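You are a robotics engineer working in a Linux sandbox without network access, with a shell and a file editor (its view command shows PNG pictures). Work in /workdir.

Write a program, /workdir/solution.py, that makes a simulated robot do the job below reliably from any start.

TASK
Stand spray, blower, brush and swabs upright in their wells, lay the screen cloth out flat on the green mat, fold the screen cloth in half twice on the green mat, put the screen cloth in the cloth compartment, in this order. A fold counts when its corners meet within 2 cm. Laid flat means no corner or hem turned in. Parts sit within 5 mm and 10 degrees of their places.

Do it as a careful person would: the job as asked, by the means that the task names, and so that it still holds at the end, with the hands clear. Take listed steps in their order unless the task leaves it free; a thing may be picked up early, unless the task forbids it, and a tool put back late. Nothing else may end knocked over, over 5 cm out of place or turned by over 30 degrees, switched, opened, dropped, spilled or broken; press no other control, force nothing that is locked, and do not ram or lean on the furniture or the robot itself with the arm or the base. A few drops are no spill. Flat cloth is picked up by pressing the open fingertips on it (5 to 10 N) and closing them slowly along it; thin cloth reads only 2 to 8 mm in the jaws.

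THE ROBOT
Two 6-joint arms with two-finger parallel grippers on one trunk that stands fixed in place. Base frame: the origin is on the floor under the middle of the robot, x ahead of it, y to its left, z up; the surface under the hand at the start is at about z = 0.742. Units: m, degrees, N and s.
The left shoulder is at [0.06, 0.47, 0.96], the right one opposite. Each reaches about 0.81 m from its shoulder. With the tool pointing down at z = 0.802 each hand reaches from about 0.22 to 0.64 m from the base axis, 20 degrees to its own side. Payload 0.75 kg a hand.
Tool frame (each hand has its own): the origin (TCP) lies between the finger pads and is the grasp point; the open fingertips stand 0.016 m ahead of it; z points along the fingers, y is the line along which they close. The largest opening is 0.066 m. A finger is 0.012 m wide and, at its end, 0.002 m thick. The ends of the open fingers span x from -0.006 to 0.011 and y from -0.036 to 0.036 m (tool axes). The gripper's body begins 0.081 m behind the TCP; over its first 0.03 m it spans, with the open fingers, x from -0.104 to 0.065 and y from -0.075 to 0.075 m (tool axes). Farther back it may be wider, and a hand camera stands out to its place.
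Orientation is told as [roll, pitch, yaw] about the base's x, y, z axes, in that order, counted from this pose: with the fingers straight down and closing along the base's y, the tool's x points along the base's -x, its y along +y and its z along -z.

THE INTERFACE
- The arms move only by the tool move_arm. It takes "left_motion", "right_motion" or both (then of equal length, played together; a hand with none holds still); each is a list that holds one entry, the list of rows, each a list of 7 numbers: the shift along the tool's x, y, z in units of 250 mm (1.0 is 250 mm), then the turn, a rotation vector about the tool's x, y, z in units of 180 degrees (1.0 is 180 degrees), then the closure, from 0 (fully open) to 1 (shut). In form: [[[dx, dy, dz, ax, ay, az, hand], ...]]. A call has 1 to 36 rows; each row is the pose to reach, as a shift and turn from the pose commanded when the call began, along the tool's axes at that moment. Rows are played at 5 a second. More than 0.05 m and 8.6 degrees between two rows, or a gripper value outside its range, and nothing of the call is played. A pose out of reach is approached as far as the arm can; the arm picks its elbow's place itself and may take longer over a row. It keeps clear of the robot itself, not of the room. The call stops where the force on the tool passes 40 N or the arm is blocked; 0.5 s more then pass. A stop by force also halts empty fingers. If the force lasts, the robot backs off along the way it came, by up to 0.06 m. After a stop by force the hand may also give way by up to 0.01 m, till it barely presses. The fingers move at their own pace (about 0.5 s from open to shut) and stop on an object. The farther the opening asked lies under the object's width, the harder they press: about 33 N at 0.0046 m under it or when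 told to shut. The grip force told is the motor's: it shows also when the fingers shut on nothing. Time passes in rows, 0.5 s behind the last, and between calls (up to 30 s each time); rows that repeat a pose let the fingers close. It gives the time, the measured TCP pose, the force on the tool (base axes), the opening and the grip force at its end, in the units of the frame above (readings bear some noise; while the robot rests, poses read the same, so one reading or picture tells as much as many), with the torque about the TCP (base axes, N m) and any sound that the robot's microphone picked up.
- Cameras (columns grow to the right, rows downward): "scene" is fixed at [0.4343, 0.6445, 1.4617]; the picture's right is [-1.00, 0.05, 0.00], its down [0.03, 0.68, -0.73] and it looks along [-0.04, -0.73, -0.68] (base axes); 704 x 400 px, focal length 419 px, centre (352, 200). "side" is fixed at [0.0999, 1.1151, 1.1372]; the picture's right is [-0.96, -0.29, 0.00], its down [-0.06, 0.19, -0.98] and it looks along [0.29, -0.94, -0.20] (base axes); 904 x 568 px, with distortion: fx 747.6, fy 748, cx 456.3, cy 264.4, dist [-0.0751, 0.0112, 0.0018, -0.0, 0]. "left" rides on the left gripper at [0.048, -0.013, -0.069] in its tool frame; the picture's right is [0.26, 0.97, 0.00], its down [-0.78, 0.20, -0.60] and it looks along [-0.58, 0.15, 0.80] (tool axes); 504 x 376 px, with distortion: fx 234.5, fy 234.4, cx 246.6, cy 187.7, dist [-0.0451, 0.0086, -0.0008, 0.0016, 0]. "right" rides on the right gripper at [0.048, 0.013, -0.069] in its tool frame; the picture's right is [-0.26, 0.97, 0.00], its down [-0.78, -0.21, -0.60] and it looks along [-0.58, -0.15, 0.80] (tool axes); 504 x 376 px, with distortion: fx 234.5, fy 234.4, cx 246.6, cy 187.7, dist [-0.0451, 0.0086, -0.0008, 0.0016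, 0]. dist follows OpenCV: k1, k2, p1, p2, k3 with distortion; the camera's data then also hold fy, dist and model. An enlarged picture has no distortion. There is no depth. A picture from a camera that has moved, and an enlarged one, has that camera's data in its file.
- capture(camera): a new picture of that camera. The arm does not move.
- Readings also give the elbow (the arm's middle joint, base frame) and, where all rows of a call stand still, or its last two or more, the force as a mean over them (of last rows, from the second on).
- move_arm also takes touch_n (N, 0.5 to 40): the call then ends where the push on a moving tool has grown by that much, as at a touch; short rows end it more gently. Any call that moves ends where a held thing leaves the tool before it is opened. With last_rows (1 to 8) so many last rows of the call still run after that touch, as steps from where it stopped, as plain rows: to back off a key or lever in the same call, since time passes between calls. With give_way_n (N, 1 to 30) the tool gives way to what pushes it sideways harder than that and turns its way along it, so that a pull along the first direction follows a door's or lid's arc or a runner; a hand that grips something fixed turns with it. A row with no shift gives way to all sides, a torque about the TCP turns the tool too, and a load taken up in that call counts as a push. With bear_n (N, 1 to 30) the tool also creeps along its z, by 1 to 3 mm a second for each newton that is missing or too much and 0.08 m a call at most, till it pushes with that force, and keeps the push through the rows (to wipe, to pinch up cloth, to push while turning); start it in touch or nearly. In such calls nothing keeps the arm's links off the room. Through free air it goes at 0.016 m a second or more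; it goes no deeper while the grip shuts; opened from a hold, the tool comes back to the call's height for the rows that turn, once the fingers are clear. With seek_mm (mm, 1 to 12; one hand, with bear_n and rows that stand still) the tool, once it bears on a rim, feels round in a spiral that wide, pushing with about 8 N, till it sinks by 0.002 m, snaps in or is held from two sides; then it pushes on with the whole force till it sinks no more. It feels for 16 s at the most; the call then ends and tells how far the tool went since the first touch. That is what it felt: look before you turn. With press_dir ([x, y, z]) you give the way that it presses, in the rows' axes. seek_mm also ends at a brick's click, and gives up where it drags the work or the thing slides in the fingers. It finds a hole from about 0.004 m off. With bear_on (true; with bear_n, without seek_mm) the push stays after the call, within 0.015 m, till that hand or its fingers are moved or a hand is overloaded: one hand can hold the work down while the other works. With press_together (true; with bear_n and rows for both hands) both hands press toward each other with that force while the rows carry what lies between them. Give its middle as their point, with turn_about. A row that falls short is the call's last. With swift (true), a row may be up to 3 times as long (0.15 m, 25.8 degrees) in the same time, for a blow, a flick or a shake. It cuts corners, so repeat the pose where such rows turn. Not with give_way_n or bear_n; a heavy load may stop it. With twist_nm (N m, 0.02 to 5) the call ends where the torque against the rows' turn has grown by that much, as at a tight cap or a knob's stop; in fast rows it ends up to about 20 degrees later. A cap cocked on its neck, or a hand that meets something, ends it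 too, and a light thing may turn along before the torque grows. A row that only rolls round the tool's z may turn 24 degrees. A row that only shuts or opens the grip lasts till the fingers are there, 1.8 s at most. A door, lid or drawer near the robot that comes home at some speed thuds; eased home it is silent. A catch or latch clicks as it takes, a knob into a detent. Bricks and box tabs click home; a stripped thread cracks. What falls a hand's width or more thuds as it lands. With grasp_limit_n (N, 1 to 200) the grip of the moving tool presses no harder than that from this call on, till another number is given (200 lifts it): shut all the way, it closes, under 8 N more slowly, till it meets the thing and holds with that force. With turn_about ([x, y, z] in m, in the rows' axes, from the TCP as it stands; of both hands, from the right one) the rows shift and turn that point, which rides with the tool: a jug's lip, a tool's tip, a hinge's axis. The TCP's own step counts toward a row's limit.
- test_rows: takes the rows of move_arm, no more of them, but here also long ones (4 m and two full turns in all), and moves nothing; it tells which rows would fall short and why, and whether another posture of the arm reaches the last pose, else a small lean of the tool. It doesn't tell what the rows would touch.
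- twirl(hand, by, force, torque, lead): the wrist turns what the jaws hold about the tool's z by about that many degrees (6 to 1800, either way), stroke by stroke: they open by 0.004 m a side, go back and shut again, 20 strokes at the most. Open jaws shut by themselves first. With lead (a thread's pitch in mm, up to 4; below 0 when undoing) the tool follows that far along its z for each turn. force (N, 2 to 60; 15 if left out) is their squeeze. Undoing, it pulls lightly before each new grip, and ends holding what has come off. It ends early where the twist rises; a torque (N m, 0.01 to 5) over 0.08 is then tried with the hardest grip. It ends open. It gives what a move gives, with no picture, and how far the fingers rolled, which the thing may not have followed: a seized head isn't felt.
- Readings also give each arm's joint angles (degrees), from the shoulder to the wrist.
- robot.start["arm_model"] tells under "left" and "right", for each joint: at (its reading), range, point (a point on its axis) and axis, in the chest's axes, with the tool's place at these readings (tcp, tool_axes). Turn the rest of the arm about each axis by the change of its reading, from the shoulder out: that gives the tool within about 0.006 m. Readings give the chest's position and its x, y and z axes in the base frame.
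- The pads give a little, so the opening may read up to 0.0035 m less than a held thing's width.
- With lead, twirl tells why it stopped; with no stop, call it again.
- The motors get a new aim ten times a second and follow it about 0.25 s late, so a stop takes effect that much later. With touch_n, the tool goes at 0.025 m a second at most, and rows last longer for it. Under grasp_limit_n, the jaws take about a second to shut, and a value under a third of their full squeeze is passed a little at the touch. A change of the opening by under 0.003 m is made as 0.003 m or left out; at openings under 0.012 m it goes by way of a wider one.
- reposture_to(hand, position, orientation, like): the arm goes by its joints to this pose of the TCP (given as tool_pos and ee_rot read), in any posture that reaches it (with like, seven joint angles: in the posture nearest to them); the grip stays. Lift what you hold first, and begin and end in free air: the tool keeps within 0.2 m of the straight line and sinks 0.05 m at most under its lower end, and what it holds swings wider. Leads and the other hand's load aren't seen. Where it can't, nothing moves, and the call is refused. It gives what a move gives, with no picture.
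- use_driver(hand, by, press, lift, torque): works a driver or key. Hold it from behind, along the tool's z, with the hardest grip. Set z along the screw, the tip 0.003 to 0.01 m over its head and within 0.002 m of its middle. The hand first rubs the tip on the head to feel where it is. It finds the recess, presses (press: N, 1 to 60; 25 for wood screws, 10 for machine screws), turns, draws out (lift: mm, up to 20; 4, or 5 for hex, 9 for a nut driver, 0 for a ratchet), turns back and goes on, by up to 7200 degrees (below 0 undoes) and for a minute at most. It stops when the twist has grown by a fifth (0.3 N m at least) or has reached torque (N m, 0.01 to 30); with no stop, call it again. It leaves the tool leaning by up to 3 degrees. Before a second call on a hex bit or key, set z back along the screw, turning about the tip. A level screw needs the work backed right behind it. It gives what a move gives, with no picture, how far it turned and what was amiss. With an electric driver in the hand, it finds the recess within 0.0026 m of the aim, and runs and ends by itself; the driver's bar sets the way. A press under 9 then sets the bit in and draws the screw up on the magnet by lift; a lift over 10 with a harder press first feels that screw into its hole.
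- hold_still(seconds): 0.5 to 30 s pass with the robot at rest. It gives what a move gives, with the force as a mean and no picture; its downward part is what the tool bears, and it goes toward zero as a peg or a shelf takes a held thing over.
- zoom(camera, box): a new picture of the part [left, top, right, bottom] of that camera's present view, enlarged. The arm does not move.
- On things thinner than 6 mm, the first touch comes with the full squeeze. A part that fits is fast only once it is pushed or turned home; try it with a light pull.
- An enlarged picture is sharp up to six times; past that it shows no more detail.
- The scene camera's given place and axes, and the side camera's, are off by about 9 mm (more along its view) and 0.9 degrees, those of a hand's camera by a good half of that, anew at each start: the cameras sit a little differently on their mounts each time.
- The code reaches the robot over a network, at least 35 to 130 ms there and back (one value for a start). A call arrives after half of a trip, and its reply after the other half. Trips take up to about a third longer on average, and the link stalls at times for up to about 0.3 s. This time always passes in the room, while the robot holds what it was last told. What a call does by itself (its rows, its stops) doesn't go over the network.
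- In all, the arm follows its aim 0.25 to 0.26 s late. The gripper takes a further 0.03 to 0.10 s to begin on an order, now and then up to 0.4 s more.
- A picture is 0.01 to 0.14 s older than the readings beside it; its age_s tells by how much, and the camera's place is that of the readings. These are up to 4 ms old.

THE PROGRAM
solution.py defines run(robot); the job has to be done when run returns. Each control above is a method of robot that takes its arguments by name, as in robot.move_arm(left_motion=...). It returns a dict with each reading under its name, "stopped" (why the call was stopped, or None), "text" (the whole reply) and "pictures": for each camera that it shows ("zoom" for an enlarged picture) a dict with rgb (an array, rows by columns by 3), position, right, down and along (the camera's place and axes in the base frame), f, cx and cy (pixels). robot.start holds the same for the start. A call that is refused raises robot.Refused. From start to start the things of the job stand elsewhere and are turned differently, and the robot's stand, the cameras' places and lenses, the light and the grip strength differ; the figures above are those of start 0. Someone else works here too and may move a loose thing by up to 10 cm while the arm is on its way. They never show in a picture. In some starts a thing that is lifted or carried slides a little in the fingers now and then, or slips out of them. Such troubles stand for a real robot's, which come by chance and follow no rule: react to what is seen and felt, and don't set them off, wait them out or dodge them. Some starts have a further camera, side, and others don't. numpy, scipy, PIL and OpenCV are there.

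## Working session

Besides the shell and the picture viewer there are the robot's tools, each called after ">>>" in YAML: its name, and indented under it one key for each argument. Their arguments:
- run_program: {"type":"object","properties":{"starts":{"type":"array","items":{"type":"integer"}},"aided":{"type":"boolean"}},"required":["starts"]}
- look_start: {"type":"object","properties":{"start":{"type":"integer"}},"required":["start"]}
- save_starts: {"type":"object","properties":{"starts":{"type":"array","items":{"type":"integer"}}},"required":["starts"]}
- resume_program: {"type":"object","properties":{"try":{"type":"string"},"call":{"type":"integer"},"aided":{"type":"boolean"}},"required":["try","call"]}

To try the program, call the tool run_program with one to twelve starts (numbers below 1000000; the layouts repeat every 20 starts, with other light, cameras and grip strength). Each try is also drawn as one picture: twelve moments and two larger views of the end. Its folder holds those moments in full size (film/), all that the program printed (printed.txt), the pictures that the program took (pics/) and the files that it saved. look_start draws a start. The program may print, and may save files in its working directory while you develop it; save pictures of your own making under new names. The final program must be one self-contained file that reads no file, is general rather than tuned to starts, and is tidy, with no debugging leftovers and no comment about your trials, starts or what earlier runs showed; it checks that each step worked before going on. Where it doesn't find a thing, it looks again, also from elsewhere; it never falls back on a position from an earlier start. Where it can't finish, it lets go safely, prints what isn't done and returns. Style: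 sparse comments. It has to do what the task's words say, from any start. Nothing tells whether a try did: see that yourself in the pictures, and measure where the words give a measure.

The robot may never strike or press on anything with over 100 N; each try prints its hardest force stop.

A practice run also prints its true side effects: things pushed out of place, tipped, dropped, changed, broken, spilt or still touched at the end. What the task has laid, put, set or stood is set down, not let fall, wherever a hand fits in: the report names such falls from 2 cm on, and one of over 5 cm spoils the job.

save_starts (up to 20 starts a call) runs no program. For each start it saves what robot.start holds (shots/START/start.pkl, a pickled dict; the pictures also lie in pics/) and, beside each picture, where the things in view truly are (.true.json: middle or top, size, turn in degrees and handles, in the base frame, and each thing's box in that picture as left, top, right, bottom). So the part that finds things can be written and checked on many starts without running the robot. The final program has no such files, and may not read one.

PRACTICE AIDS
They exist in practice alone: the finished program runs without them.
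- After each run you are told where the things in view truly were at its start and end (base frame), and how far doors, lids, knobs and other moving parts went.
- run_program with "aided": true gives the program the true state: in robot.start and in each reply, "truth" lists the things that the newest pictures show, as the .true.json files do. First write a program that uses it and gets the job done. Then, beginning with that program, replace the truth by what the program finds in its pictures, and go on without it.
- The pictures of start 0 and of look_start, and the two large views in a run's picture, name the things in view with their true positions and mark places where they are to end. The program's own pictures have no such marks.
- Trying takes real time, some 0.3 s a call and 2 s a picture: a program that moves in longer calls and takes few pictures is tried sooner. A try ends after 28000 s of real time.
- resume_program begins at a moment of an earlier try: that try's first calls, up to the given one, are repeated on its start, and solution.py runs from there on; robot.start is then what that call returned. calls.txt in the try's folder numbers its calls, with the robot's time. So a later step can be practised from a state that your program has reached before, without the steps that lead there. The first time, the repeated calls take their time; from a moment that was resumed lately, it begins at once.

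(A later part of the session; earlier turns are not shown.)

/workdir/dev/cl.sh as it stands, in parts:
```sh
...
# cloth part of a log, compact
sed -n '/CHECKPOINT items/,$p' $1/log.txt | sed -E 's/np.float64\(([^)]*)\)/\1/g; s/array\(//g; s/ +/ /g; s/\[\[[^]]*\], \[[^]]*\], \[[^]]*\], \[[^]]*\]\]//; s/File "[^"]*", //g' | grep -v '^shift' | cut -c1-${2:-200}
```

>>> run_program:
  starts: [84,85,86,87,88,89,90,91,92,93,94,95]
  aided: true

```text
start 84: the program ran to its end; ended at 734 s after 403 calls; force stops 0; side effects: none; picture: runs/082_start84/film.png
truly, at the start (base frame, m): spray bottle middle [0.539, 0.2, 0.799], turned 152.0 degrees; air blower middle [0.7, 0.21, 0.802], turned 141.0 degrees; dust brush middle [0.565, 0.129, 0.795], turned -95.0 degrees; swab tube middle [0.646, 0.371, 0.784], turned 161.0 degrees; screen cloth middle [0.386, 0.252, 0.762], its own corners [[0.398, 0.365, 0.745], [0.395, 0.245, 0.741], [0.474, 0.177, 0.741], [0.362, 0.299, 0.772]], 19% lying open; green mat top [0.46, -0.12, 0.742], turned 90.0 degrees; cloth compartment top [0.386, -0.455, 0.744], turned -90.0 degrees; sound lead middle [0.376, 0.575, 0.743]; video plug middle [0.511, 0.671, 0.746], turned -90.0 degrees; sound plug middle [0.513, 0.604, 0.745], turned -90.0 degrees; sound plug middle [0.513, 0.546, 0.745], turned -90.0 degrees; network lead middle [0.376, 0.45, 0.743]; network plug middle [0.512, 0.479, 0.747], turned -90.0 degrees; network plug middle [0.512, 0.421, 0.747], turned -90.0 degrees
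truly, at the end (base frame, m): spray bottle middle [0.523, -0.381, 0.803], turned 126.0 degrees; air blower middle [0.522, -0.437, 0.806], turned 105.0 degrees; dust brush middle [0.522, -0.489, 0.799], turned -117.0 degrees; swab tube middle [0.523, -0.533, 0.788], turned 54.0 degrees; screen cloth middle [0.383, -0.45, 0.748], its own corners [[0.453, -0.387, 0.754], [0.444, -0.375, 0.745], [0.446, -0.373, 0.746], [0.447, -0.372, 0.751]], 26% lying open; green mat top [0.46, -0.12, 0.742], turned 90.0 degrees; cloth compartment top [0.386, -0.455, 0.744], turned -90.0 degrees; sound lead middle [0.376, 0.575, 0.743]; network lead middle [0.376, 0.45, 0.743]; kit case middle [0.42, -0.455, 0.754], turned -90.0 degrees; sound plug middle [0.513, 0.546, 0.745], turned -90.0 degrees; network plug middle [0.512, 0.479, 0.747], turned -90.0 degrees; sound plug middle [0.513, 0.604, 0.745], turned -90.0 degrees; network plug middle [0.512, 0.421, 0.747], turned -90.0 degrees; video plug middle [0.511, 0.671, 0.746], turned -90.0 degrees

start 85: the program ran to its end; ended at 781 s after 414 calls; force stops 0; side effects: none; picture: runs/082_start85/film.png
truly, at the start (base frame, m): spray bottle middle [0.608, 0.29, 0.799], turned -21.0 degrees; air blower middle [0.385, 0.338, 0.802], turned -163.0 degrees; dust brush middle [0.471, 0.133, 0.795], turned -77.0 degrees; swab tube middle [0.617, 0.217, 0.784], turned -69.0 degrees; screen cloth middle [0.353, 0.117, 0.76], its own corners [[0.288, 0.215, 0.741], [0.345, 0.133, 0.741], [0.463, 0.035, 0.743], [0.346, 0.149, 0.782]], 20% lying open; green mat top [0.46, -0.12, 0.742], turned 90.0 degrees; cloth compartment top [0.386, -0.455, 0.744], turned -90.0 degrees; network lead middle [0.376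, 0.45, 0.743]; network plug middle [0.512, 0.421, 0.747], turned -90.0 degrees
truly, at the end (base frame, m): spray bottle middle [0.523, -0.379, 0.803], turned -29.0 degrees; air blower middle [0.522, -0.437, 0.806], turned -123.0 degrees; dust brush middle [0.522, -0.489, 0.799], turned -99.0 degrees; swab tube middle [0.523, -0.532, 0.788], turned -100.0 degrees; screen cloth middle [0.383, -0.443, 0.748], its own corners [[0.447, -0.379, 0.758], [0.447, -0.37, 0.746], [0.448, -0.369, 0.751], [0.445, -0.366, 0.752]], 26% lying open; green mat top [0.46, -0.12, 0.742], turned 90.0 degrees; cloth compartment top [0.386, -0.455, 0.744], turned -90.0 degrees; network lead middle [0.376, 0.45, 0.743]; kit case middle [0.42, -0.455, 0.754], turned -90.0 degrees; network plug middle [0.512, 0.421, 0.747], turned -90.0 degrees

start 86: the program ran to its end; ended at 829 s after 438 calls; force stops 0; side effects: none; picture: runs/082_start86/film.png
truly, at the start (base frame, m): spray bottle middle [0.511, 0.248, 0.799], turned 91.0 degrees; air blower middle [0.671, 0.175, 0.802], turned -88.0 degrees; dust brush middle [0.542, 0.131, 0.795], turned -78.0 degrees; swab tube middle [0.482, 0.164, 0.784], turned -115.0 degrees; screen cloth middle [0.394, 0.191, 0.761], its own corners [[0.369, 0.303, 0.741], [0.384, 0.193, 0.741], [0.502, 0.096, 0.755], [0.329, 0.212, 0.741]], 23% lying open; green mat top [0.46, -0.12, 0.742], turned 90.0 degrees; cloth compartment top [0.386, -0.455, 0.744], turned -90.0 degrees; sound lead middle [0.376, 0.575, 0.743]; video plug middle [0.511, 0.671, 0.746], turned -90.0 degrees; sound plug middle [0.513, 0.604, 0.745], turned -90.0 degrees; sound plug middle [0.513, 0.546, 0.745], turned -90.0 degrees; network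 lead middle [0.376, 0.45, 0.743]; network plug middle [0.512, 0.479, 0.747], turned -90.0 degrees
truly, at the end (base frame, m): spray bottle middle [0.521, -0.379, 0.803], turned 61.0 degrees; air blower middle [0.523, -0.436, 0.806], turned -87.0 degrees; dust brush middle [0.521, -0.489, 0.799], turned -25.0 degrees; swab tube middle [0.522, -0.534, 0.788], turned -46.0 degrees; screen cloth middle [0.382, -0.458, 0.749], its own corners [[0.449, -0.385, 0.745], [0.437, -0.392, 0.761], [0.445, -0.376, 0.754], [0.449, -0.388, 0.75]], 26% lying open; green mat top [0.46, -0.12, 0.742], turned 90.0 degrees; cloth compartment top [0.386, -0.455, 0.744], turned -90.0 degrees; sound lead middle [0.376, 0.575, 0.743]; network lead middle [0.376, 0.45, 0.743]; kit case middle [0.42, -0.455, 0.754], turned -90.0 degrees; sound plug middle [0.513, 0.546, 0.745], turned -90.0 degrees; network plug middle [0.512, 0.479, 0.747], turned -90.0 degrees; sound plug middle [0.513, 0.604, 0.745], turned -90.0 degrees; network plug middle [0.512, 0.421, 0.747], turned -90.0 degrees

start 87: the program ran to its end; ended at 686 s after 385 calls; force stops 0; side effects: none; picture: runs/082_start87/film.png
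truly, at the start (base frame, m): spray bottle middle [0.421, 0.344, 0.799], turned -60.0 degrees; air blower middle [0.539, 0.226, 0.802], turned 24.0 degrees; dust brush middle [0.641, 0.108, 0.795], turned -87.0 degrees; swab tube middle [0.662, 0.193, 0.784], turned 82.0 degrees; screen cloth middle [0.325, 0.168, 0.757], its own corners [[0.279, 0.258, 0.741], [0.33, 0.173, 0.741], [0.408, 0.109, 0.741], [0.229, 0.13, 0.741]], 26% lying open; green mat top [0.46, -0.12, 0.742], turned 90.0 degrees; cloth compartment top [0.386, -0.455, 0.744], turned -90.0 degrees; sound lead middle [0.376, 0.575, 0.743]; video plug middle [0.511, 0.671, 0.746], turned -90.0 degrees; sound plug middle [0.513, 0.604, 0.745], turned -90.0 degrees; sound plug middle [0.513, 0.546, 0.745], turned -90.0 degrees; network lead middle [0.376, 0.45, 0.743]; network plug middle [0.512, 0.479, 0.747], turned -90.0 degrees
truly, at the end (base frame, m): spray bottle middle [0.52, -0.379, 0.803], turned -101.0 degrees; air blower middle [0.521, -0.435, 0.806], turned -5.0 degrees; dust brush middle [0.521, -0.489, 0.799], turned -127.0 degrees; swab tube middle [0.52, -0.532, 0.788], turned 51.0 degrees; screen cloth middle [0.382, -0.448, 0.748], its own corners [[0.446, -0.376, 0.748], [0.446, -0.375, 0.757], [0.454, -0.386, 0.75], [0.445, -0.373, 0.745]], 26% lying open; green mat top [0.46, -0.12, 0.742], turned 90.0 degrees; cloth compartment top [0.386, -0.455, 0.744], turned -90.0 degrees; sound lead middle [0.376, 0.575, 0.743]; network lead middle [0.376, 0.45, 0.743]; kit case middle [0.42, -0.455, 0.754], turned -90.0 degrees; sound plug middle [0.513, 0.546, 0.745], turned -90.0 degrees; network plug middle [0.512, 0.479, 0.747], turned -90.0 degrees; sound plug middle [0.513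, 0.604, 0.745], turned -90.0 degrees; network plug middle [0.512, 0.421, 0.747], turned -90.0 degrees; video plug middle [0.511, 0.671, 0.746], turned -90.0 degrees

start 88: the program ran to its end; ended at 913 s after 478 calls; force stops 0; side effects: none; picture: runs/082_start88/film.png
truly, at the start (base frame, m): spray bottle middle [0.529, 0.25, 0.799], turned 21.0 degrees; air blower middle [0.437, 0.358, 0.802], turned 87.0 degrees; dust brush middle [0.542, 0.117, 0.795], turned -76.0 degrees; swab tube middle [0.477, 0.109, 0.784], turned -175.0 degrees; screen cloth middle [0.305, 0.168, 0.761], its own corners [[0.322, 0.279, 0.745], [0.31, 0.159, 0.741], [0.4, 0.09, 0.741], [0.287, 0.235, 0.78]], 20% lying open; green mat top [0.46, -0.12, 0.742], turned 90.0 degrees; cloth compartment top [0.386, -0.455, 0.744], turned -90.0 degrees; network lead middle [0.376, 0.45, 0.743]; network plug middle [0.512, 0.421, 0.747], turned -90.0 degrees; network plug middle [0.512, 0.479, 0.747], turned -90.0 degrees; sound plug middle [0.513, 0.546, 0.745], turned -90.0 degrees
truly, at the end (base frame, m): spray bottle middle [0.522, -0.381, 0.803], turned -10.0 degrees; air blower middle [0.52, -0.438, 0.806], turned 46.0 degrees; dust brush middle [0.522, -0.489, 0.799], turned 5.0 degrees; swab tube middle [0.52, -0.534, 0.788], turned -175.0 degrees; screen cloth middle [0.387, -0.463, 0.751], its own corners [[0.453, -0.379, 0.752], [0.454, -0.403, 0.747], [0.453, -0.396, 0.745], [0.45, -0.395, 0.754]], 25% lying open; green mat top [0.46, -0.12, 0.742], turned 90.0 degrees; cloth compartment top [0.386, -0.455, 0.744], turned -90.0 degrees; network lead middle [0.376, 0.45, 0.743]; kit case middle [0.42, -0.455, 0.754], turned -90.0 degrees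; network plug middle [0.512, 0.421, 0.747], turned -90.0 degrees

start 89: the program ran to its end; ended at 1105 s after 579 calls; force stops 0; side effects: none; picture: runs/082_start89/film.png
truly, at the start (base frame, m): spray bottle middle [0.465, 0.302, 0.799], turned 101.0 degrees; air blower middle [0.516, 0.177, 0.802], turned 6.0 degrees; dust brush middle [0.505, 0.112, 0.795], turned -82.0 degrees; swab tube middle [0.601, 0.192, 0.784], turned 33.0 degrees; screen cloth middle [0.349, 0.184, 0.759], its own corners [[0.36, 0.303, 0.744], [0.319, 0.194, 0.741], [0.433, 0.111, 0.759], [0.303, 0.237, 0.743]], 23% lying open; green mat top [0.46, -0.12, 0.742], turned 90.0 degrees; cloth compartment top [0.386, -0.455, 0.744], turned -90.0 degrees; sound lead middle [0.376, 0.575, 0.743]; video plug middle [0.511, 0.671, 0.746], turned -90.0 degrees; sound plug middle [0.513, 0.604, 0.745], turned -90.0 degrees; kit case middle [0.42, -0.455, 0.754], turned -90.0 degrees; sound plug middle [0.513, 0.546, 0.745], turned -90.0 degrees; network lead middle [0.376, 0.45, 0.743]; network plug middle [0.512, 0.479, 0.747], turned -90.0 degrees
truly, at the end (base frame, m): spray bottle middle [0.522, -0.38, 0.803], turned 61.0 degrees; air blower middle [0.52, -0.436, 0.806], turned -5.0 degrees; dust brush middle [0.52, -0.489, 0.799], turned -100.0 degrees; swab tube middle [0.522, -0.534, 0.788], turned 7.0 degrees; screen cloth middle [0.399, -0.16, 0.754], its own corners [[0.487, -0.041, 0.743], [0.433, -0.089, 0.746], [0.354, -0.352, 0.754], [0.314, -0.083, 0.743]], 40% lying open; green mat top [0.46, -0.12, 0.742], turned 90.0 degrees; cloth compartment top [0.386, -0.455, 0.744], turned -90.0 degrees; sound lead middle [0.376, 0.575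, 0.743]; network lead middle [0.376, 0.45, 0.743]; kit case middle [0.42, -0.455, 0.754], turned -90.0 degrees; sound plug middle [0.513, 0.546, 0.745], turned -90.0 degrees; network plug middle [0.512, 0.479, 0.747], turned -90.0 degrees; network plug middle [0.512, 0.421, 0.747], turned -90.0 degrees

start 90: the program ran to its end; ended at 792 s after 428 calls; force stops 0; side effects: none; picture: runs/082_start90/film.png
truly, at the start (base frame, m): spray bottle middle [0.547, 0.281, 0.799], turned 58.0 degrees; air blower middle [0.525, 0.164, 0.802], turned -85.0 degrees; dust brush middle [0.634, 0.127, 0.795], turned -87.0 degrees; swab tube middle [0.465, 0.199, 0.784], turned -129.0 degrees; screen cloth middle [0.342, 0.166, 0.759], its own corners [[0.321, 0.27, 0.741], [0.347, 0.176, 0.741], [0.432, 0.053, 0.743], [0.285, 0.206, 0.771]], 20% lying open; green mat top [0.46, -0.12, 0.742], turned 90.0 degrees; cloth compartment top [0.386, -0.455, 0.744], turned -90.0 degrees; sound lead middle [0.376, 0.575, 0.743]; kit case middle [0.42, -0.455, 0.754], turned -90.0 degrees; video plug middle [0.511, 0.671, 0.746], turned -90.0 degrees; sound plug middle [0.513, 0.604, 0.745], turned -90.0 degrees; sound plug middle [0.513, 0.546, 0.745], turned -90.0 degrees; network lead middle [0.376, 0.45, 0.743]
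truly, at the end (base frame, m): spray bottle middle [0.523, -0.381, 0.803], turned 24.0 degrees; air blower middle [0.521, -0.437, 0.806], turned -112.0 degrees; dust brush middle [0.522, -0.49, 0.799], turned -112.0 degrees; swab tube middle [0.523, -0.532, 0.788], turned -136.0 degrees; screen cloth middle [0.392, -0.465, 0.75], its own corners [[0.476, -0.413, 0.748], [0.477, -0.403, 0.745], [0.465, -0.412, 0.745], [0.466, -0.417, 0.745]], 27% lying open; green mat top [0.46, -0.12, 0.742], turned 90.0 degrees; cloth compartment top [0.386, -0.455, 0.744], turned -90.0 degrees; sound lead middle [0.376, 0.575, 0.743]; network lead middle [0.376, 0.45, 0.743]; kit case middle [0.42, -0.455, 0.754], turned -90.0 degrees; sound plug middle [0.513, 0.546, 0.745], turned -90.0 degrees; network plug middle [0.512, 0.479, 0.747], turned -90.0 degrees; sound plug middle [0.513, 0.604, 0.745], turned -90.0 degrees; network plug middle [0.512, 0.421, 0.747], turned -90.0 degrees; video plug middle [0.511, 0.671, 0.746], turned -90.0 degrees

start 91: the program ran to its end; ended at 678 s after 383 calls; force stops 0; side effects: none; picture: runs/082_start91/film.png
truly, at the start (base frame, m): spray bottle middle [0.43, 0.215, 0.799], turned -67.0 degrees; air blower middle [0.679, 0.13, 0.802], turned -82.0 degrees; dust brush middle [0.469, 0.129, 0.795], turned -127.0 degrees; swab tube middle [0.676, 0.291, 0.784], turned 151.0 degrees; screen cloth middle [0.357, 0.145, 0.756], its own corners [[0.335, 0.261, 0.741], [0.371, 0.168, 0.741], [0.459, 0.06, 0.743], [0.278, 0.149, 0.741]], 27% lying open; green mat top [0.46, -0.12, 0.742], turned 90.0 degrees; cloth compartment top [0.386, -0.455, 0.744], turned -90.0 degrees; kit case middle [0.42, -0.455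, 0.754], turned -90.0 degrees; network lead middle [0.376, 0.45, 0.743]; network plug middle [0.512, 0.421, 0.747], turned -90.0 degrees
truly, at the end (base frame, m): spray bottle middle [0.521, -0.38, 0.803], turned -120.0 degrees; air blower middle [0.522, -0.437, 0.806], turned -84.0 degrees; dust brush middle [0.521, -0.49, 0.799], turned -99.0 degrees; swab tube middle [0.522, -0.534, 0.788], turned 80.0 degrees; screen cloth middle [0.384, -0.452, 0.748], its own corners [[0.45, -0.389, 0.753], [0.449, -0.375, 0.748], [0.446, -0.377, 0.747], [0.445, -0.377, 0.745]], 26% lying open; green mat top [0.46, -0.12, 0.742], turned 90.0 degrees; cloth compartment top [0.386, -0.455, 0.744], turned -90.0 degrees; network lead middle [0.376, 0.45, 0.743]; kit case middle [0.42, -0.455, 0.754], turned -90.0 degrees; network plug middle [0.512, 0.421, 0.747], turned -90.0 degrees

start 92: the program ran to its end; ended at 753 s after 437 calls; force stops 0; side effects: none; picture: runs/082_start92/film.png
truly, at the start (base frame, m): spray bottle middle [0.671, 0.18, 0.799], turned -5.0 degrees; air blower middle [0.531, 0.235, 0.802], turned -98.0 degrees; dust brush middle [0.54, 0.17, 0.795], turned -102.0 degrees; swab tube middle [0.41, 0.357, 0.784], turned 119.0 degrees; screen cloth middle [0.33, 0.152, 0.759], its own corners [[0.305, 0.256, 0.741], [0.335, 0.163, 0.741], [0.421, 0.034, 0.743], [0.272, 0.184, 0.772]], 20% lying open; green mat top [0.46, -0.12, 0.742], turned 90.0 degrees; cloth compartment top [0.386, -0.455, 0.744], turned -90.0 degrees; sound lead middle [0.376, 0.575, 0.743]; video plug middle [0.511, 0.671, 0.746], turned -90.0 degrees; sound plug middle [0.513, 0.604, 0.745], turned -90.0 degrees; sound plug middle [0.513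, 0.546, 0.745], turned -90.0 degrees; network lead middle [0.376, 0.45, 0.743]; network plug middle [0.512, 0.479, 0.747], turned -90.0 degrees; network plug middle [0.512, 0.421, 0.747], turned -90.0 degrees
truly, at the end (base frame, m): spray bottle middle [0.523, -0.38, 0.803], turned -52.0 degrees; air blower middle [0.523, -0.436, 0.806], turned -113.0 degrees; dust brush middle [0.522, -0.489, 0.799], turned -120.0 degrees; swab tube middle [0.523, -0.533, 0.788], turned 78.0 degrees; screen cloth middle [0.383, -0.462, 0.75], its own corners [[0.44, -0.384, 0.745], [0.454, -0.409, 0.751], [0.441, -0.364, 0.745], [0.446, -0.397, 0.747]], 27% lying open; green mat top [0.46, -0.12, 0.742], turned 90.0 degrees; cloth compartment top [0.386, -0.455, 0.744], turned -90.0 degrees; sound lead middle [0.376, 0.575, 0.743]; network lead middle [0.376, 0.45, 0.743]; kit case middle [0.42, -0.455, 0.754], turned -90.0 degrees; sound plug middle [0.513, 0.546, 0.745], turned -90.0 degrees; network plug middle [0.512, 0.479, 0.747], turned -90.0 degrees; sound plug middle [0.513, 0.604, 0.745], turned -90.0 degrees; network plug middle [0.512, 0.421, 0.747], turned -90.0 degrees; video plug middle [0.511, 0.671, 0.746], turned -90.0 degrees

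start 93: the program ran to its end; ended at 284 s after 136 calls; force stops 0; side effects: none; picture: runs/082_start93/film.png
truly, at the start (base frame, m): spray bottle middle [0.575, 0.367, 0.799], turned -174.0 degrees; air blower middle [0.569, 0.264, 0.802], turned -134.0 degrees; dust brush middle [0.537, 0.126, 0.795], turned -93.0 degrees; swab tube middle [0.357, 0.33, 0.784], turned -75.0 degrees; screen cloth middle [0.361, 0.106, 0.761], its own corners [[0.341, 0.214, 0.741], [0.358, 0.12, 0.741], [0.45, -0.003, 0.743], [0.335, 0.171, 0.793]], 21% lying open; green mat top [0.46, -0.12, 0.742], turned 90.0 degrees; cloth compartment top [0.386, -0.455, 0.744], turned -90.0 degrees; sound lead middle [0.376, 0.575, 0.743]; video plug middle [0.511, 0.671, 0.746], turned -90.0 degrees; sound plug middle [0.513, 0.604, 0.745], turned -90.0 degrees; sound plug middle [0.513, 0.546, 0.745], turned -90.0 degrees; network lead middle [0.376, 0.45, 0.743]; kit case middle [0.42, -0.455, 0.754], turned -90.0 degrees
truly, at the end (base frame, m): spray bottle middle [0.522, -0.379, 0.803], turned 168.0 degrees; air blower middle [0.616, 0.359, 0.763], turned 156.0 degrees; dust brush middle [0.537, 0.126, 0.795], turned -93.0 degrees; swab tube middle [0.357, 0.33, 0.784], turned -75.0 degrees; screen cloth middle [0.361, 0.106, 0.761], its own corners [[0.341, 0.214, 0.741], [0.358, 0.12, 0.741], [0.45, -0.003, 0.743], [0.335, 0.171, 0.793]], 21% lying open; green mat top [0.46, -0.12, 0.742], turned 90.0 degrees; cloth compartment top [0.386, -0.455, 0.744], turned -90.0 degrees; sound lead middle [0.376, 0.575, 0.743]; network lead middle [0.376, 0.45, 0.743]; kit case middle [0.42, -0.455, 0.754], turned -90.0 degrees; sound plug middle [0.513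, 0.546, 0.745], turned -90.0 degrees; network plug middle [0.512, 0.479, 0.747], turned -90.0 degrees; sound plug middle [0.513, 0.604, 0.745], turned -90.0 degrees; network plug middle [0.512, 0.421, 0.747], turned -90.0 degrees; video plug middle [0.511, 0.671, 0.746], turned -90.0 degrees

start 94: the program ran to its end; ended at 874 s after 500 calls; force stops 0; side effects: none; picture: runs/082_start94/film.png
truly, at the start (base frame, m): spray bottle middle [0.664, 0.145, 0.799], turned 74.0 degrees; air blower middle [0.469, 0.325, 0.802], turned -145.0 degrees; dust brush middle [0.489, 0.151, 0.795], turned -56.0 degrees; swab tube middle [0.438, 0.175, 0.784], turned -56.0 degrees; screen cloth middle [0.331, 0.176, 0.759], its own corners [[0.341, 0.301, 0.744], [0.317, 0.181, 0.741], [0.399, 0.112, 0.748], [0.268, 0.196, 0.741]], 23% lying open; green mat top [0.46, -0.12, 0.742], turned 90.0 degrees; cloth compartment top [0.386, -0.455, 0.744], turned -90.0 degrees; kit case middle [0.42, -0.455, 0.754], turned -90.0 degrees; network lead middle [0.376, 0.45, 0.743]; network plug middle [0.512, 0.421, 0.747], turned -90.0 degrees
truly, at the end (base frame, m): spray bottle middle [0.523, -0.379, 0.803], turned 45.0 degrees; air blower middle [0.522, -0.437, 0.806], turned -173.0 degrees; dust brush middle [0.522, -0.49, 0.799], turned -105.0 degrees; swab tube middle [0.523, -0.534, 0.788], turned -55.0 degrees; screen cloth middle [0.382, -0.448, 0.748], its own corners [[0.446, -0.372, 0.746], [0.446, -0.373, 0.748], [0.45, -0.385, 0.755], [0.441, -0.374, 0.745]], 26% lying open; green mat top [0.46, -0.12, 0.742], turned 90.0 degrees; cloth compartment top [0.386, -0.455, 0.744], turned -90.0 degrees; sound lead middle [0.376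, 0.575, 0.743]; network lead middle [0.376, 0.45, 0.743]; kit case middle [0.42, -0.455, 0.754], turned -90.0 degrees; sound plug middle [0.513, 0.546, 0.745], turned -90.0 degrees; network plug middle [0.512, 0.479, 0.747], turned -90.0 degrees; sound plug middle [0.513, 0.604, 0.745], turned -90.0 degrees; network plug middle [0.512, 0.421, 0.747], turned -90.0 degrees; video plug middle [0.51, 0.671, 0.746], turned -90.0 degrees

start 95: the program ran to its end; ended at 819 s after 441 calls; force stops 1, the hardest at 40 N; side effects: none; picture: runs/082_start95/film.png
truly, at the start (base frame, m): spray bottle middle [0.433, 0.233, 0.799], turned 138.0 degrees; air blower middle [0.628, 0.347, 0.802], turned 127.0 degrees; dust brush middle [0.517, 0.132, 0.795], turned -98.0 degrees; swab tube middle [0.541, 0.343, 0.784], turned 27.0 degrees; screen cloth middle [0.365, 0.125, 0.759], its own corners [[0.348, 0.235, 0.742], [0.363, 0.142, 0.741], [0.458, 0.031, 0.743], [0.301, 0.158, 0.77]], 20% lying open; green mat top [0.46, -0.12, 0.742], turned 90.0 degrees; cloth compartment top [0.386, -0.455, 0.744], turned -90.0 degrees; network lead middle [0.376, 0.45, 0.743]; network plug middle [0.512, 0.421, 0.747], turned -90.0 degrees; network plug middle [0.512, 0.479, 0.747], turned -90.0 degrees
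truly, at the end (base frame, m): spray bottle middle [0.523, -0.38, 0.803], turned 66.0 degrees; air blower middle [0.522, -0.436, 0.806], turned 49.0 degrees; dust brush middle [0.52, -0.488, 0.799], turned -93.0 degrees; swab tube middle [0.523, -0.533, 0.788], turned -14.0 degrees; screen cloth middle [0.385, -0.46, 0.749], its own corners [[0.448, -0.392, 0.755], [0.452, -0.379, 0.745], [0.453, -0.393, 0.746], [0.45, -0.391, 0.745]], 26% lying open; green mat top [0.46, -0.12, 0.742], turned 90.0 degrees; cloth compartment top [0.386, -0.455, 0.744], turned -90.0 degrees; sound lead middle [0.376, 0.575, 0.743]; network lead middle [0.376, 0.45, 0.743]; kit case middle [0.42, -0.455, 0.754], turned -90.0 degrees; sound plug middle [0.513, 0.546, 0.745], turned -90.0 degrees; network plug middle [0.512, 0.479, 0.747], turned -90.0 degrees; sound plug middle [0.513, 0.604, 0.745], turned -90.0 degrees; network plug middle [0.512, 0.421, 0.747], turned -90.0 degrees
```

```bash
cd /workdir; python3 dev/sm.py runs/082_*
```

```text
84 .19 D p7.2 .35 D p2 .42 W340 p2 .73 p2/2 
   n44 c321 .88 F[-39,0,-42,-3]z[3,1,1,1] 
   n45 c335 1.0 F[2,1,-1,-7]z[4,1,1,1] m11,5 p2/2 
   n47 c360 .52 STRIP 5,6 
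   n50 c380 .27 PK17 [[1,4,14],[-5,-6,1],[-1,-4,2],[4,7,5]] 
   n57 c402 .26 PK17 [[6,-10,12],[-4,2,3],[-2,4,4],[-1,5,9]] The kit is packed.
85 .2 D p2 .43 D p2 .45 D p3 .4 W367 p2 .6 p2/2 
   n45 c346 .99 F[-7,1,1,-12]z[1,1,8,25] m8,6 p2/2 
   n47 c373 .52 STRIP 6,28 ! 
   n50 c393 .26 PK49 [[-7,-8,47],[13,2,2],[13,3,9],[-19,2,5]] 
   n57 c413 .26 PK15 [[0,-8,16],[0,1,4],[1,2,9],[-2,5,10]] The kit is packed.
86 .23 D p4.6 .37 D p2 .54 W356 p2 .53 p2/2 .83 p2/2 
   n46 c362 1.0 F[-1,2,3,-6]z[4,4,1,11] m5,5 p2/2 
   n48 c389 .51 STRIP 1,13 
   n51 c411 .28 PK29 [[4,-9,1],[-12,4,15],[4,17,1],[4,-12,4]] 
   n58 c437 .26 PK21 [[4,0,3],[-8,-7,19],[0,9,12],[4,-3,8]] The kit is packed.
87 .26 D p2 .57 W358 p2 .53 p2/2 .83 p2/2 
   n44 c320 1.0 F[1,-10,0,1]z[1,3,1,8] m7,8 p2/2 
   n46 c345 .52 STRIP 4,9 
   n49 c365 .27 PK16 [[0,-6,3],[2,6,13],[1,3,13],[-2,-4,1]] 
   n56 c384 .26 PK16 [[-2,2,6],[-2,3,15],[6,-9,8],[-3,5,3]] The kit is packed.
88 .2 D p2 .35 D p3.1 .37 D p2 .34 W358 p2 .46 p2/2 
   n44 c336 .91 F[-91,-12,-41,-35]z[2,-1,-1,5] p2/2 .82 p2/2 
   n48 c393 .92 F[0,-7,-44,1]z[1,12,1,3] 
   n49 c408 1.0 F[0,-4,-2,0]z[2,10,1,4] m8,4 p2/2 
   n51 c435 .51 STRIP 4,11 
   n54 c455 .28 PK29 [[3,16,2],[1,-14,3],[2,-10,1],[-5,7,10]] 
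   n61 c477 .25 PK24 [[1,14,10],[2,-10,5],[1,-3,3],[-3,-2,12]] The kit is packed.
89 .23 D p2 .28 D p2 .29 D p2 .32 D p3 .37 W313 p2 .5 p2/2 
   n45 c379 .97 F[-1,-10,0,-7]z[8,1,1,1] m15,14 p2/2 
   n47 c404 .89 F[-77,-3,-20,-2]z[10,-1,-1,1] p2/2 
   n49 c437 .96 F[-35,-2,1,-11]z[7,1,1,1] m19,15 
   n50 c455 .98 F[-21,-2,-2,-17]z[7,1,2,1] m5,9 p2/2 
   n52 c481 .5 STRIP 3,17 
   n55 c502 .28 PK28 [[-6,11,15],[6,-11,1],[5,-9,2],[-4,9,16]] 
   n62 c525 .28 PK24 [[4,-7,21],[2,-3,3],[3,-4,5],[-8,14,15]] 
   n63 c529 .28 PK24 [[4,-7,21],[2,-3,3],[3,-4,5],[-8,14,15]] D p2 .34 D p0 p2 Stopped: the cloth cou
90 .2 D p3.4 .34 W279 .35 W285 .36 D p3.6 .36 W338 p2 .82 p2/2 
   n45 c319 .94 F[1,2,-5,-39]z[5,1,1,1] 
   n46 c333 .98 F[2,1,-10,-1]z[6,1,1,3] m13,11 p2/2 
   n48 c363 .99 F[1,0,-5,3]z[6,2,1,3] m9,5 p2/2 
   n50 c388 .51 STRIP 11,24 
   n53 c408 .27 PK42 [[1,-2,6],[5,19,1],[1,4,1],[-6,-22,1]] 
   n60 c427 .27 PK17 [[5,-2,6],[6,8,3],[-6,-1,3],[-5,-6,3]] The kit is packed.
91 .27 D p2 .46 W336 p2 .61 p2/3 
   n46 c314 1.0 F[1,-4,-10,-1]z[1,14,3,1] m10,5 p2.4/3.1 
   n48 c343 .52 STRIP 5,17 
   n51 c363 .26 PK13 [[-3,2,13],[4,4,1],[1,-3,2],[-2,-4,1]] 
   n58 c382 .26 PK15 [[3,-10,11],[2,5,6],[-2,3,5],[-3,3,3]] The kit is packed.
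92 .2 D p9.1 .33 W339 p3 .51 p2/2 
   n45 c316 .92 F[-95,-1,-6,-24]z[3,1,1,1] p2/2 
   n47 c350 .88 F[-42,3,-24,-2]z[1,1,1,4] 
   n48 c368 1.0 F[2,2,2,-5]z[4,1,1,3] m10,4 p2/2 
   n50 c395 .53 STRIP 6,9 ! 
   n53 c417 .28 PK33 [[-7,-3,1],[2,-8,6],[4,22,1],[0,-11,1]] 
   n60 c436 .27 PK47 [[-5,5,3],[9,-20,9],[-4,25,3],[1,-9,5]] The kit is packed.
93 LOST:check_grip LOST:step LOST:step LOST:step LOST:step LOST:step LOST:step LOST:step LOST:step LOST:step LOST:step LOST:step Stopped: the blower co
94 .23 D p3.1 .49 D p2 .43 W341 p0 p2 .64 p2/2 
   n44 c327 .91 F[-50,-8,-7,-2]z[3,10,1,9] 
   n45 c342 .98 F[-5,-17,-6,-5]z[2,10,1,9] m13,11 p2/2 
   n47 c375 .93 F[-51,-5,-4,-1]z[1,10,1,8] 
   n48 c390 .98 F[-6,-11,-7,-2]z[2,10,1,9] m10,9 p2/2 
   n50 c418 .52 STRIP 7,16 
   n53 c441 .26 PK13 [[3,-1,2],[-1,1,2],[1,2,13],[-3,-4,1]] ! LOST:approach>shift_in ! 
   n54 c467 .26 PK13 [[3,-1,2],[-1,1,2],[1,2,13],[-3,-4,1]] LOST:approach>shift_in 
   n55 c479 .26 PK13 [[3,-1,2],[-1,1,2],[1,2,13],[-3,-4,1]] 
   n62 c499 .26 PK17 [[0,4,4],[0,3,6],[4,-9,13],[-5,2,3]] The kit is packed.
95 .2 D p3.9 .36 D p2 .53 W364 p2 .53 p2/3 
   n44 c331 .86 F[0,-43,0,-37]z[2,6,1,2] 
   n45 c348 .98 F[0,-3,-11,-1]z[4,7,1,3] m11,5 p2/2 
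   n47 c376 .52 STRIP 5,13 ! FORCE 
   n50 c402 .28 PK23 [[-5,1,12],[3,14,1],[3,-5,2],[0,-9,1]] ! 
   n57 c440 .26 PK16 [[-3,-3,13],[1,10,3],[2,-4,4],[-1,-2,3]] The kit is packed.
```

```bash
cd /workdir; cp -r src bak/src_2030; for s in 84 85 86 87 88 89 90 91 92 94 95; do echo == $s; grep -E "^(scooped|shift|n[0-9]+_(scooped|over)|misfit 0.147|off)" runs/082_start$s/log.txt | sed -E 's/np.float64\(([^)]*)\)/\1/g' | awk '/^misfit 0.147/{f=1} f' | cut -c1-150 | grep -v "^n"; done; ls runs/082_start92
```

```text
== 84
misfit 0.147 0.294 [0.005 0.006] -0.3
shift [ 0.    -0.001] 0.87 70
scooped 0.0054 0.02458581714059175
misfit 0.147 0.147 [0.011 0.009] 0.0
shift [ 0.    -0.004] 0.83 68
scooped 0.009 0.020250166316165028
off [-0.007  0.004] 3.7407517390826115 (0.013409878837328248, 0.007895712512869727)
== 85
misfit 0.147 0.294 [0.005 0.011] 0.0
shift [0. 0.] 0.86 70
scooped 0.0051 0.027036177043593648
misfit 0.147 0.147 [0.021 0.01 ] 0.0
shift [ 0.    -0.004] 0.83 66
scooped 0.0091 0.02167057283941416
off [-0.007  0.008] 3.0903035489928357 (0.019460330580415935, 0.010214370615969463)
== 86
misfit 0.147 0.294 [0.005 0.006] 0.8
shift [0. 0.] 0.86 70
scooped 0.0026 0.02239910455366093
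misfit 0.147 0.147 [0.006 0.015] 0.0
shift [ 0.    -0.003] 0.81 68
scooped 0.0083 0.022921020502143803
off [-0.006 -0.002] 5.203598967061282 (0.00849369592086685, 0.006130746667744027)
== 87
misfit 0.147 0.294 [0.004 0.007] 0.4
shift [0. 0.] 0.85 73
scooped 0.0068 0.02694392573738713
misfit 0.147 0.147 [0.016 0.012] 0.0
shift [ 0.    -0.003] 0.82 69
scooped 0.0082 0.022594553640091903
off [-0.005  0.005] 2.442053445177635 (0.009128069163813729, 0.006085205417094121)
== 88
misfit 0.147 0.294 [0.005 0.005] -1.3
shift [0. 0.] 0.89 64
scooped 0.0032 0.026512530284990024
misfit 0.147 0.147 [0.002 0.011] 0.0
shift [ 0.    -0.002] 0.85 62
scooped 0.0038 0.024439865984524387
off [-0.002 -0.003] 2.7800545926841522 (0.01940331477728538, 0.008884585617997747)
== 89
misfit 0.147 0.294 [0.005 0.013] -0.9
shift [0. 0.] 0.85 75
scooped 0.004 0.024975007307597445
misfit 0.147 0.147 [0.008 0.014] -0.9
shift [ 0.    -0.002] 0.85 69
scooped 0.0024 0.024071065113802175
off [-0.009 -0.003] 3.374458245357715 (0.027539374949063555, 0.021915247716559477)
misfit 0.147 0.147 [0.012 0.019] 0.1
shift [-0.007  0.008] 0.63 91
shift [-0.001  0.001] 0.79 111
shift [0.002 0.018] 0.42 114
== 90
misfit 0.147 0.294 [0.007 0.01 ] 0.6
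shift [0. 0.] 0.84 69
scooped 0.0032 0.026390764373229708
misfit 0.147 0.147 [0.011 0.012] 1.1
shift [ 0.    -0.002] 0.8 68
scooped 0.0048 0.0247525241527967
off [ 0.005 -0.009] -10.956103278167433 (0.009884638235117538, 0.023225543618358296)
== 91
misfit 0.147 0.294 [0.007 0.009] 0.3
shift [0.    0.001] 0.86 68
scooped 0.0044 0.028913838381142355
misfit 0.147 0.147 [0.01  0.008] 0.0
shift [ 0.    -0.003] 0.83 65
scooped 0.0078 0.02199913400066977
off [-0.006  0.   ] 5.044369862286516 (0.011129303283993502, 0.007829334135648345)
== 92
misfit 0.147 0.294 [0.007 0.005] 0.0
shift [0. 0.] 0.87 66
scooped 0.0026 0.026991647267430363
misfit 0.147 0.147 [0.017 0.022] -0.2
shift [-0.001 -0.003] 0.8 67
scooped 0.0039 0.024739052533492255
off [-0.007 -0.003] 5.162411580026657 (0.019044927544534573, 0.013280832715651291)
== 94
misfit 0.147 0.294 [0.005 0.011] -0.3
shift [0. 0.] 0.86 70
scooped 0.0068 0.025851985339464336
misfit 0.147 0.147 [0.013 0.011] 0.1
shift [0. 0.] 0.0 0
misfit 0.147 0.147 [0.015 0.013] 0.2
shift [0. 0.] 0.0 66
misfit 0.147 0.147 [0.011 0.01 ] 0.0
shift [ 0.    -0.004] 0.84 66
scooped 0.0092 0.021489415015240376
off [-0.009  0.006] 3.2223476809578813 (0.011499683190809823, 0.006563144500183852)
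== 95
misfit 0.147 0.294 [0.007 0.005] -0.9
shift [ 0.    -0.001] 0.87 70
scooped 0.0031 0.024779700696861747
misfit 0.147 0.147 [0.017 0.019] 1.2
shift [0.    0.007] 0.79 66
scooped 0.0029 0.035401311058559634
off [-0.003 -0.01 ] 5.973683761500197 (0.01003838908997523, 0.011344349214741287)
cal.ckpt
calls.txt
film
film.png
items.ckpt
log.txt
n01_hover_spray.png
n02_held_spray.png
n04_hover_spray.png
n05_held_spray.png
n06_held_spray.png
n07_well_spray.png
n09_seated_spray.png
n10_hover_blower.png
n11_held_blower.png
n13_hover_blower.png
n14_held_blower.png
n15_held_blower.png
n16_well_blower.png
n18_seated_blower.png
n19_hover_brush.png
n20_held_brush.png
n22_hover_brush.png
n23_held_brush.png
n24_held_brush.png
n25_well_brush.png
n27_held_brush.png
n28_well_brush.png
n30_seated_brush.png
n31_hover_swabs.png
n32_held_swabs.png
n34_hover_swabs.png
n35_held_swabs.png
n36_held_swabs.png
n37_well_swabs.png
n39_seated_swabs.png
n40_look.pkl
n40_look.png
n41_look.pkl
n41_look.png
n42_hung.png
n43_look.pkl
n43_look.png
n44_hung.png
n45_look.pkl
n45_look.png
n46_hung.png
n47_look.pkl
n47_look.png
n48_look.pkl
n48_look.png
n49_hung.png
n50_look.pkl
n50_look.png
n51_scooped.png
n52_over.png
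n53_look.pkl
n53_look.png
n54_scooped.png
n55_inside.png
n56_seated_spray.png
n57_seated_blower.png
n58_seated_brush.png
n59_seated_swabs.png
n60_stowed.pkl
n60_stowed.png
pics
printed.txt
solution.py
```

```bash
cd /workdir; cat dev/grid.py; python3 dev/grid.py tmp/g1.png 5 300 runs/082_start86/n{48,49,50,51}*.png runs/082_start86/n58*.png runs/082_start88/n{51,52,53,54,61}*.png runs/082_start90/n{50,51,52,53,60}*.png runs/082_start92/n{50,51,52,53,60}*.png
```

```text
import sys,glob,cv2,numpy as np
out,cols,h=sys.argv[1],int(sys.argv[2]),int(sys.argv[3]); ims=[]
for g in sys.argv[4:]:
    for f in sorted(glob.glob(g)):
        im=cv2.imread(f); im=cv2.resize(im,(round(im.shape[1]*h/im.shape[0]),h),interpolation=cv2.INTER_AREA)
        cv2.putText(im,f.split('start')[-1][:-4].replace('/',' '),(3,h-5),0,.45,(255,255,255),1); ims.append(im)
w=max(i.shape[1] for i in ims); ims=[np.pad(i,((0,0),(0,w-i.shape[1]),(0,0))) for i in ims]
while len(ims)%cols: ims.append(ims[0]*0)
cv2.imwrite(out,np.vstack([np.hstack(ims[k:k+cols]) for k in range(0,len(ims),cols)]))
```

View /workdir/tmp/g1.png

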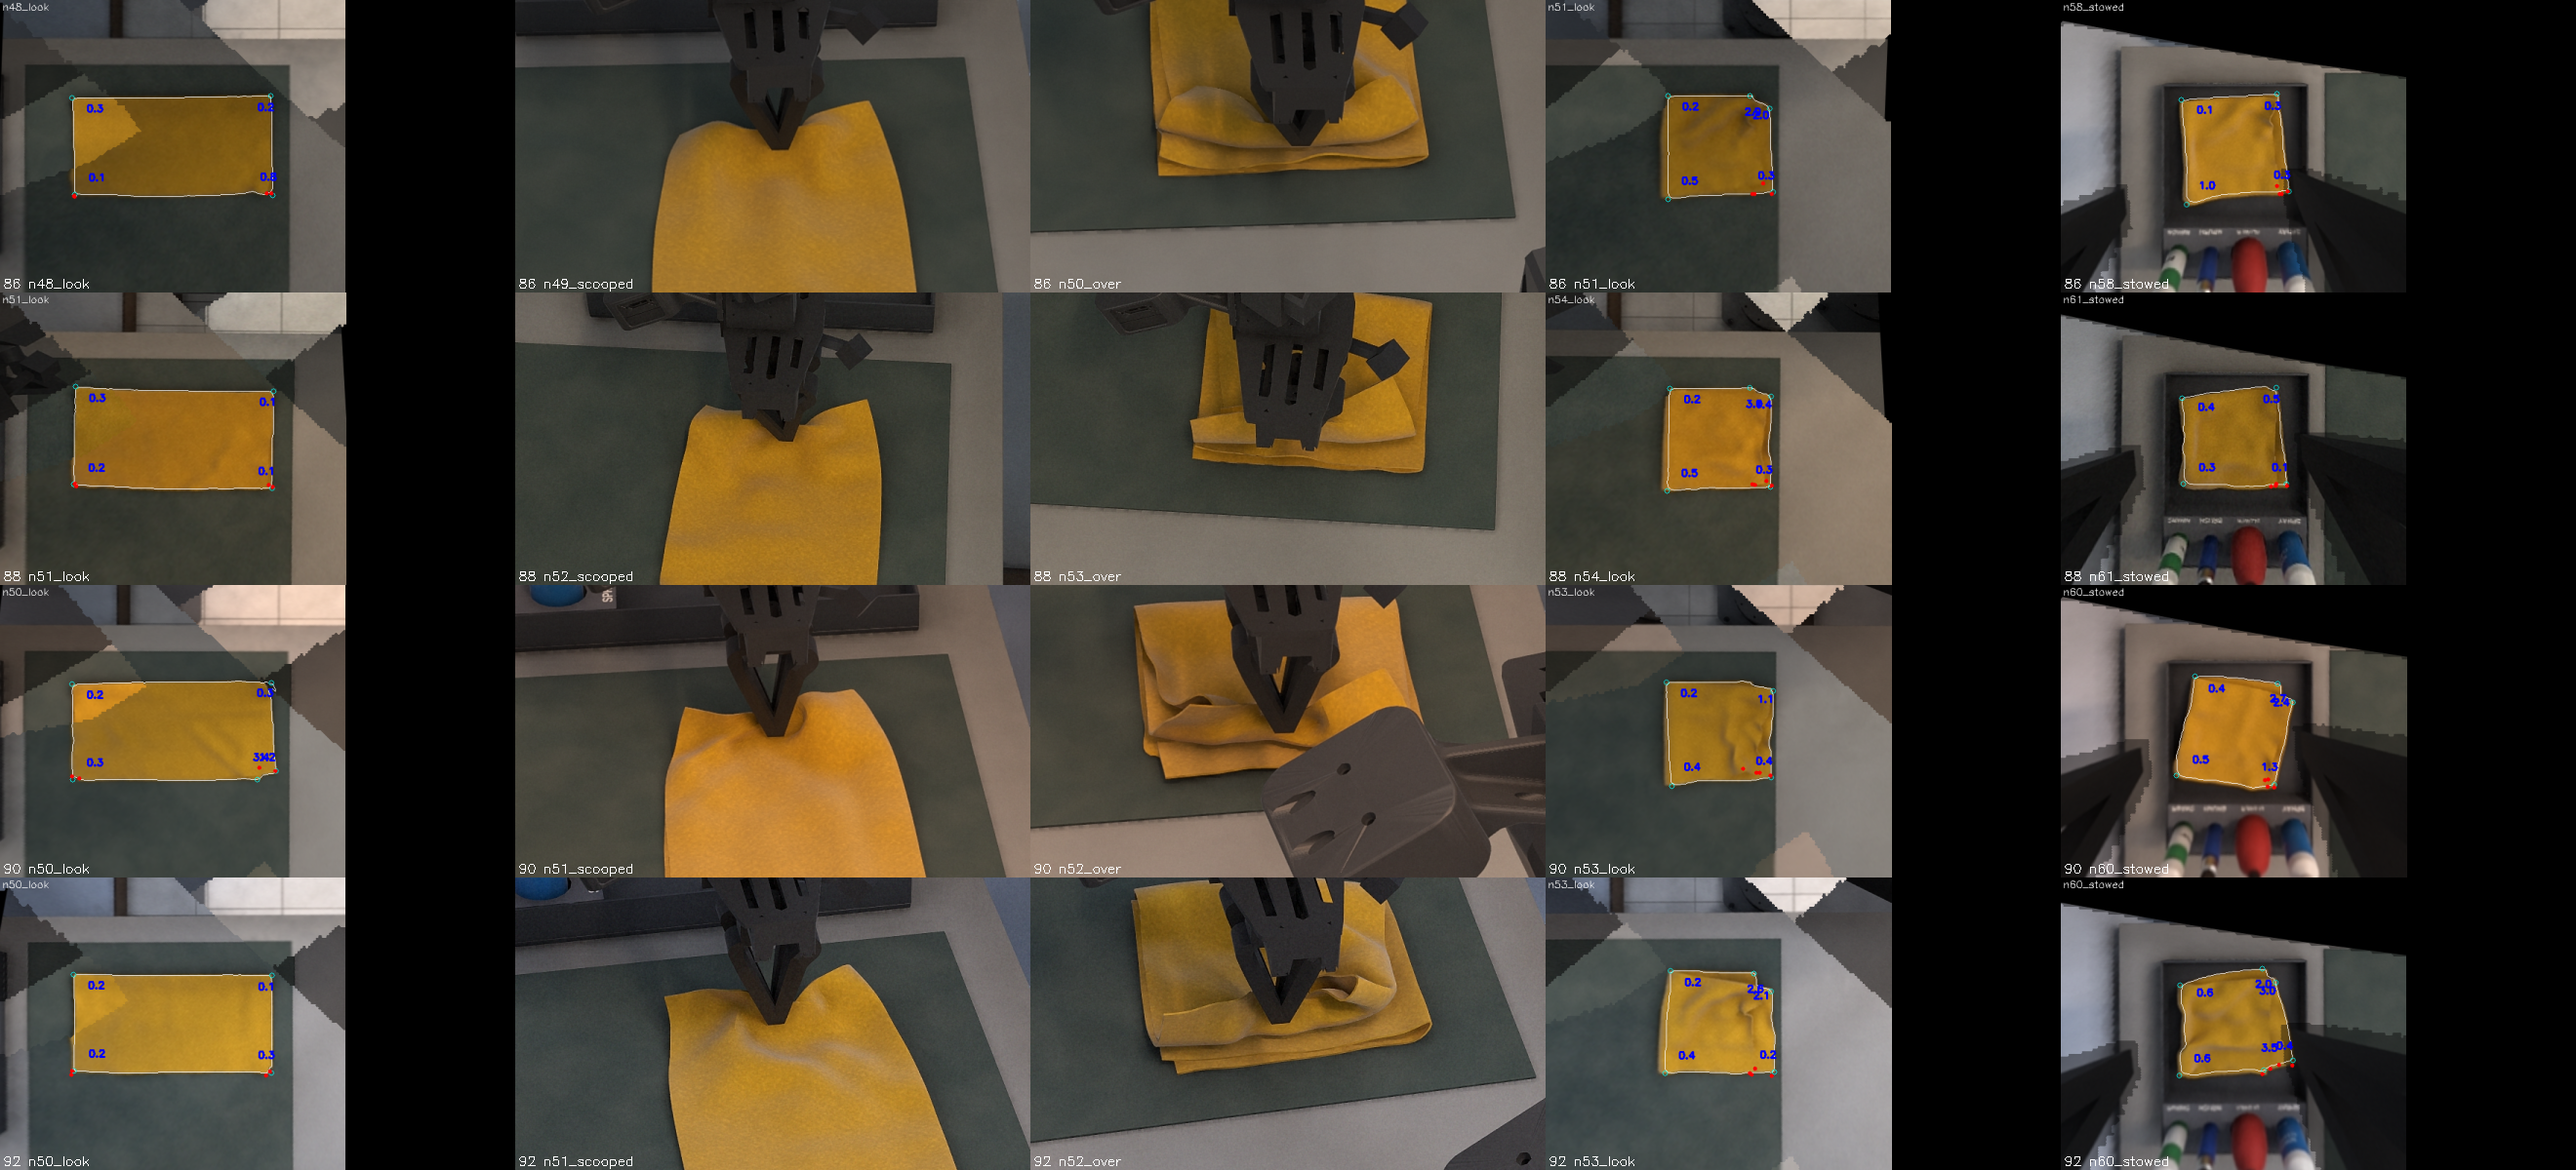

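```bash
cd /workdir; python3 dev/grid.py tmp/g1.png 4 270 runs/082_start84/n{48,49}*.png runs/082_start87/n{47,48}*.png runs/082_start91/n{49,50}*.png runs/082_start94/n{51,52}*.png runs/082_start85/n{48,49}*.png runs/082_start89/n{53,54}*.png runs/082_start95/n{48,49}*.png; grep -E "^n[0-9]+_(look|stowed)|CHECK" runs/082_start84/log.txt | cut -c1-50
```

```text
CHECKPOINT cal call 49 time 73.4
CHECKPOINT items call 216 time 390.9
n38_look c 224 t 397.0 w 596 [[0.398, 0.365, 0.745
n39_look c 245 t 438.3 w 714 [[0.32, 0.357, 0.742]
n40_look c 265 t 480.9 w 836 [[0.343, -0.039, 0.74
n42_look c 287 t 524.9 w 980 [[0.497, -0.219, 0.74
n44_look c 321 t 591.6 w 1152 [[0.277, -0.245, 0.7
n45_look c 335 t 611.8 w 1180 [[0.285, -0.248, 0.7
n47_look c 360 t 659.9 w 1288 [[0.461, -0.248, 0.7
n50_look c 380 t 693.0 w 1343 [[0.465, 0.053, 0.75
n57_stowed c 402 t 731.0 w 1417 [[0.453, -0.387, 0
```

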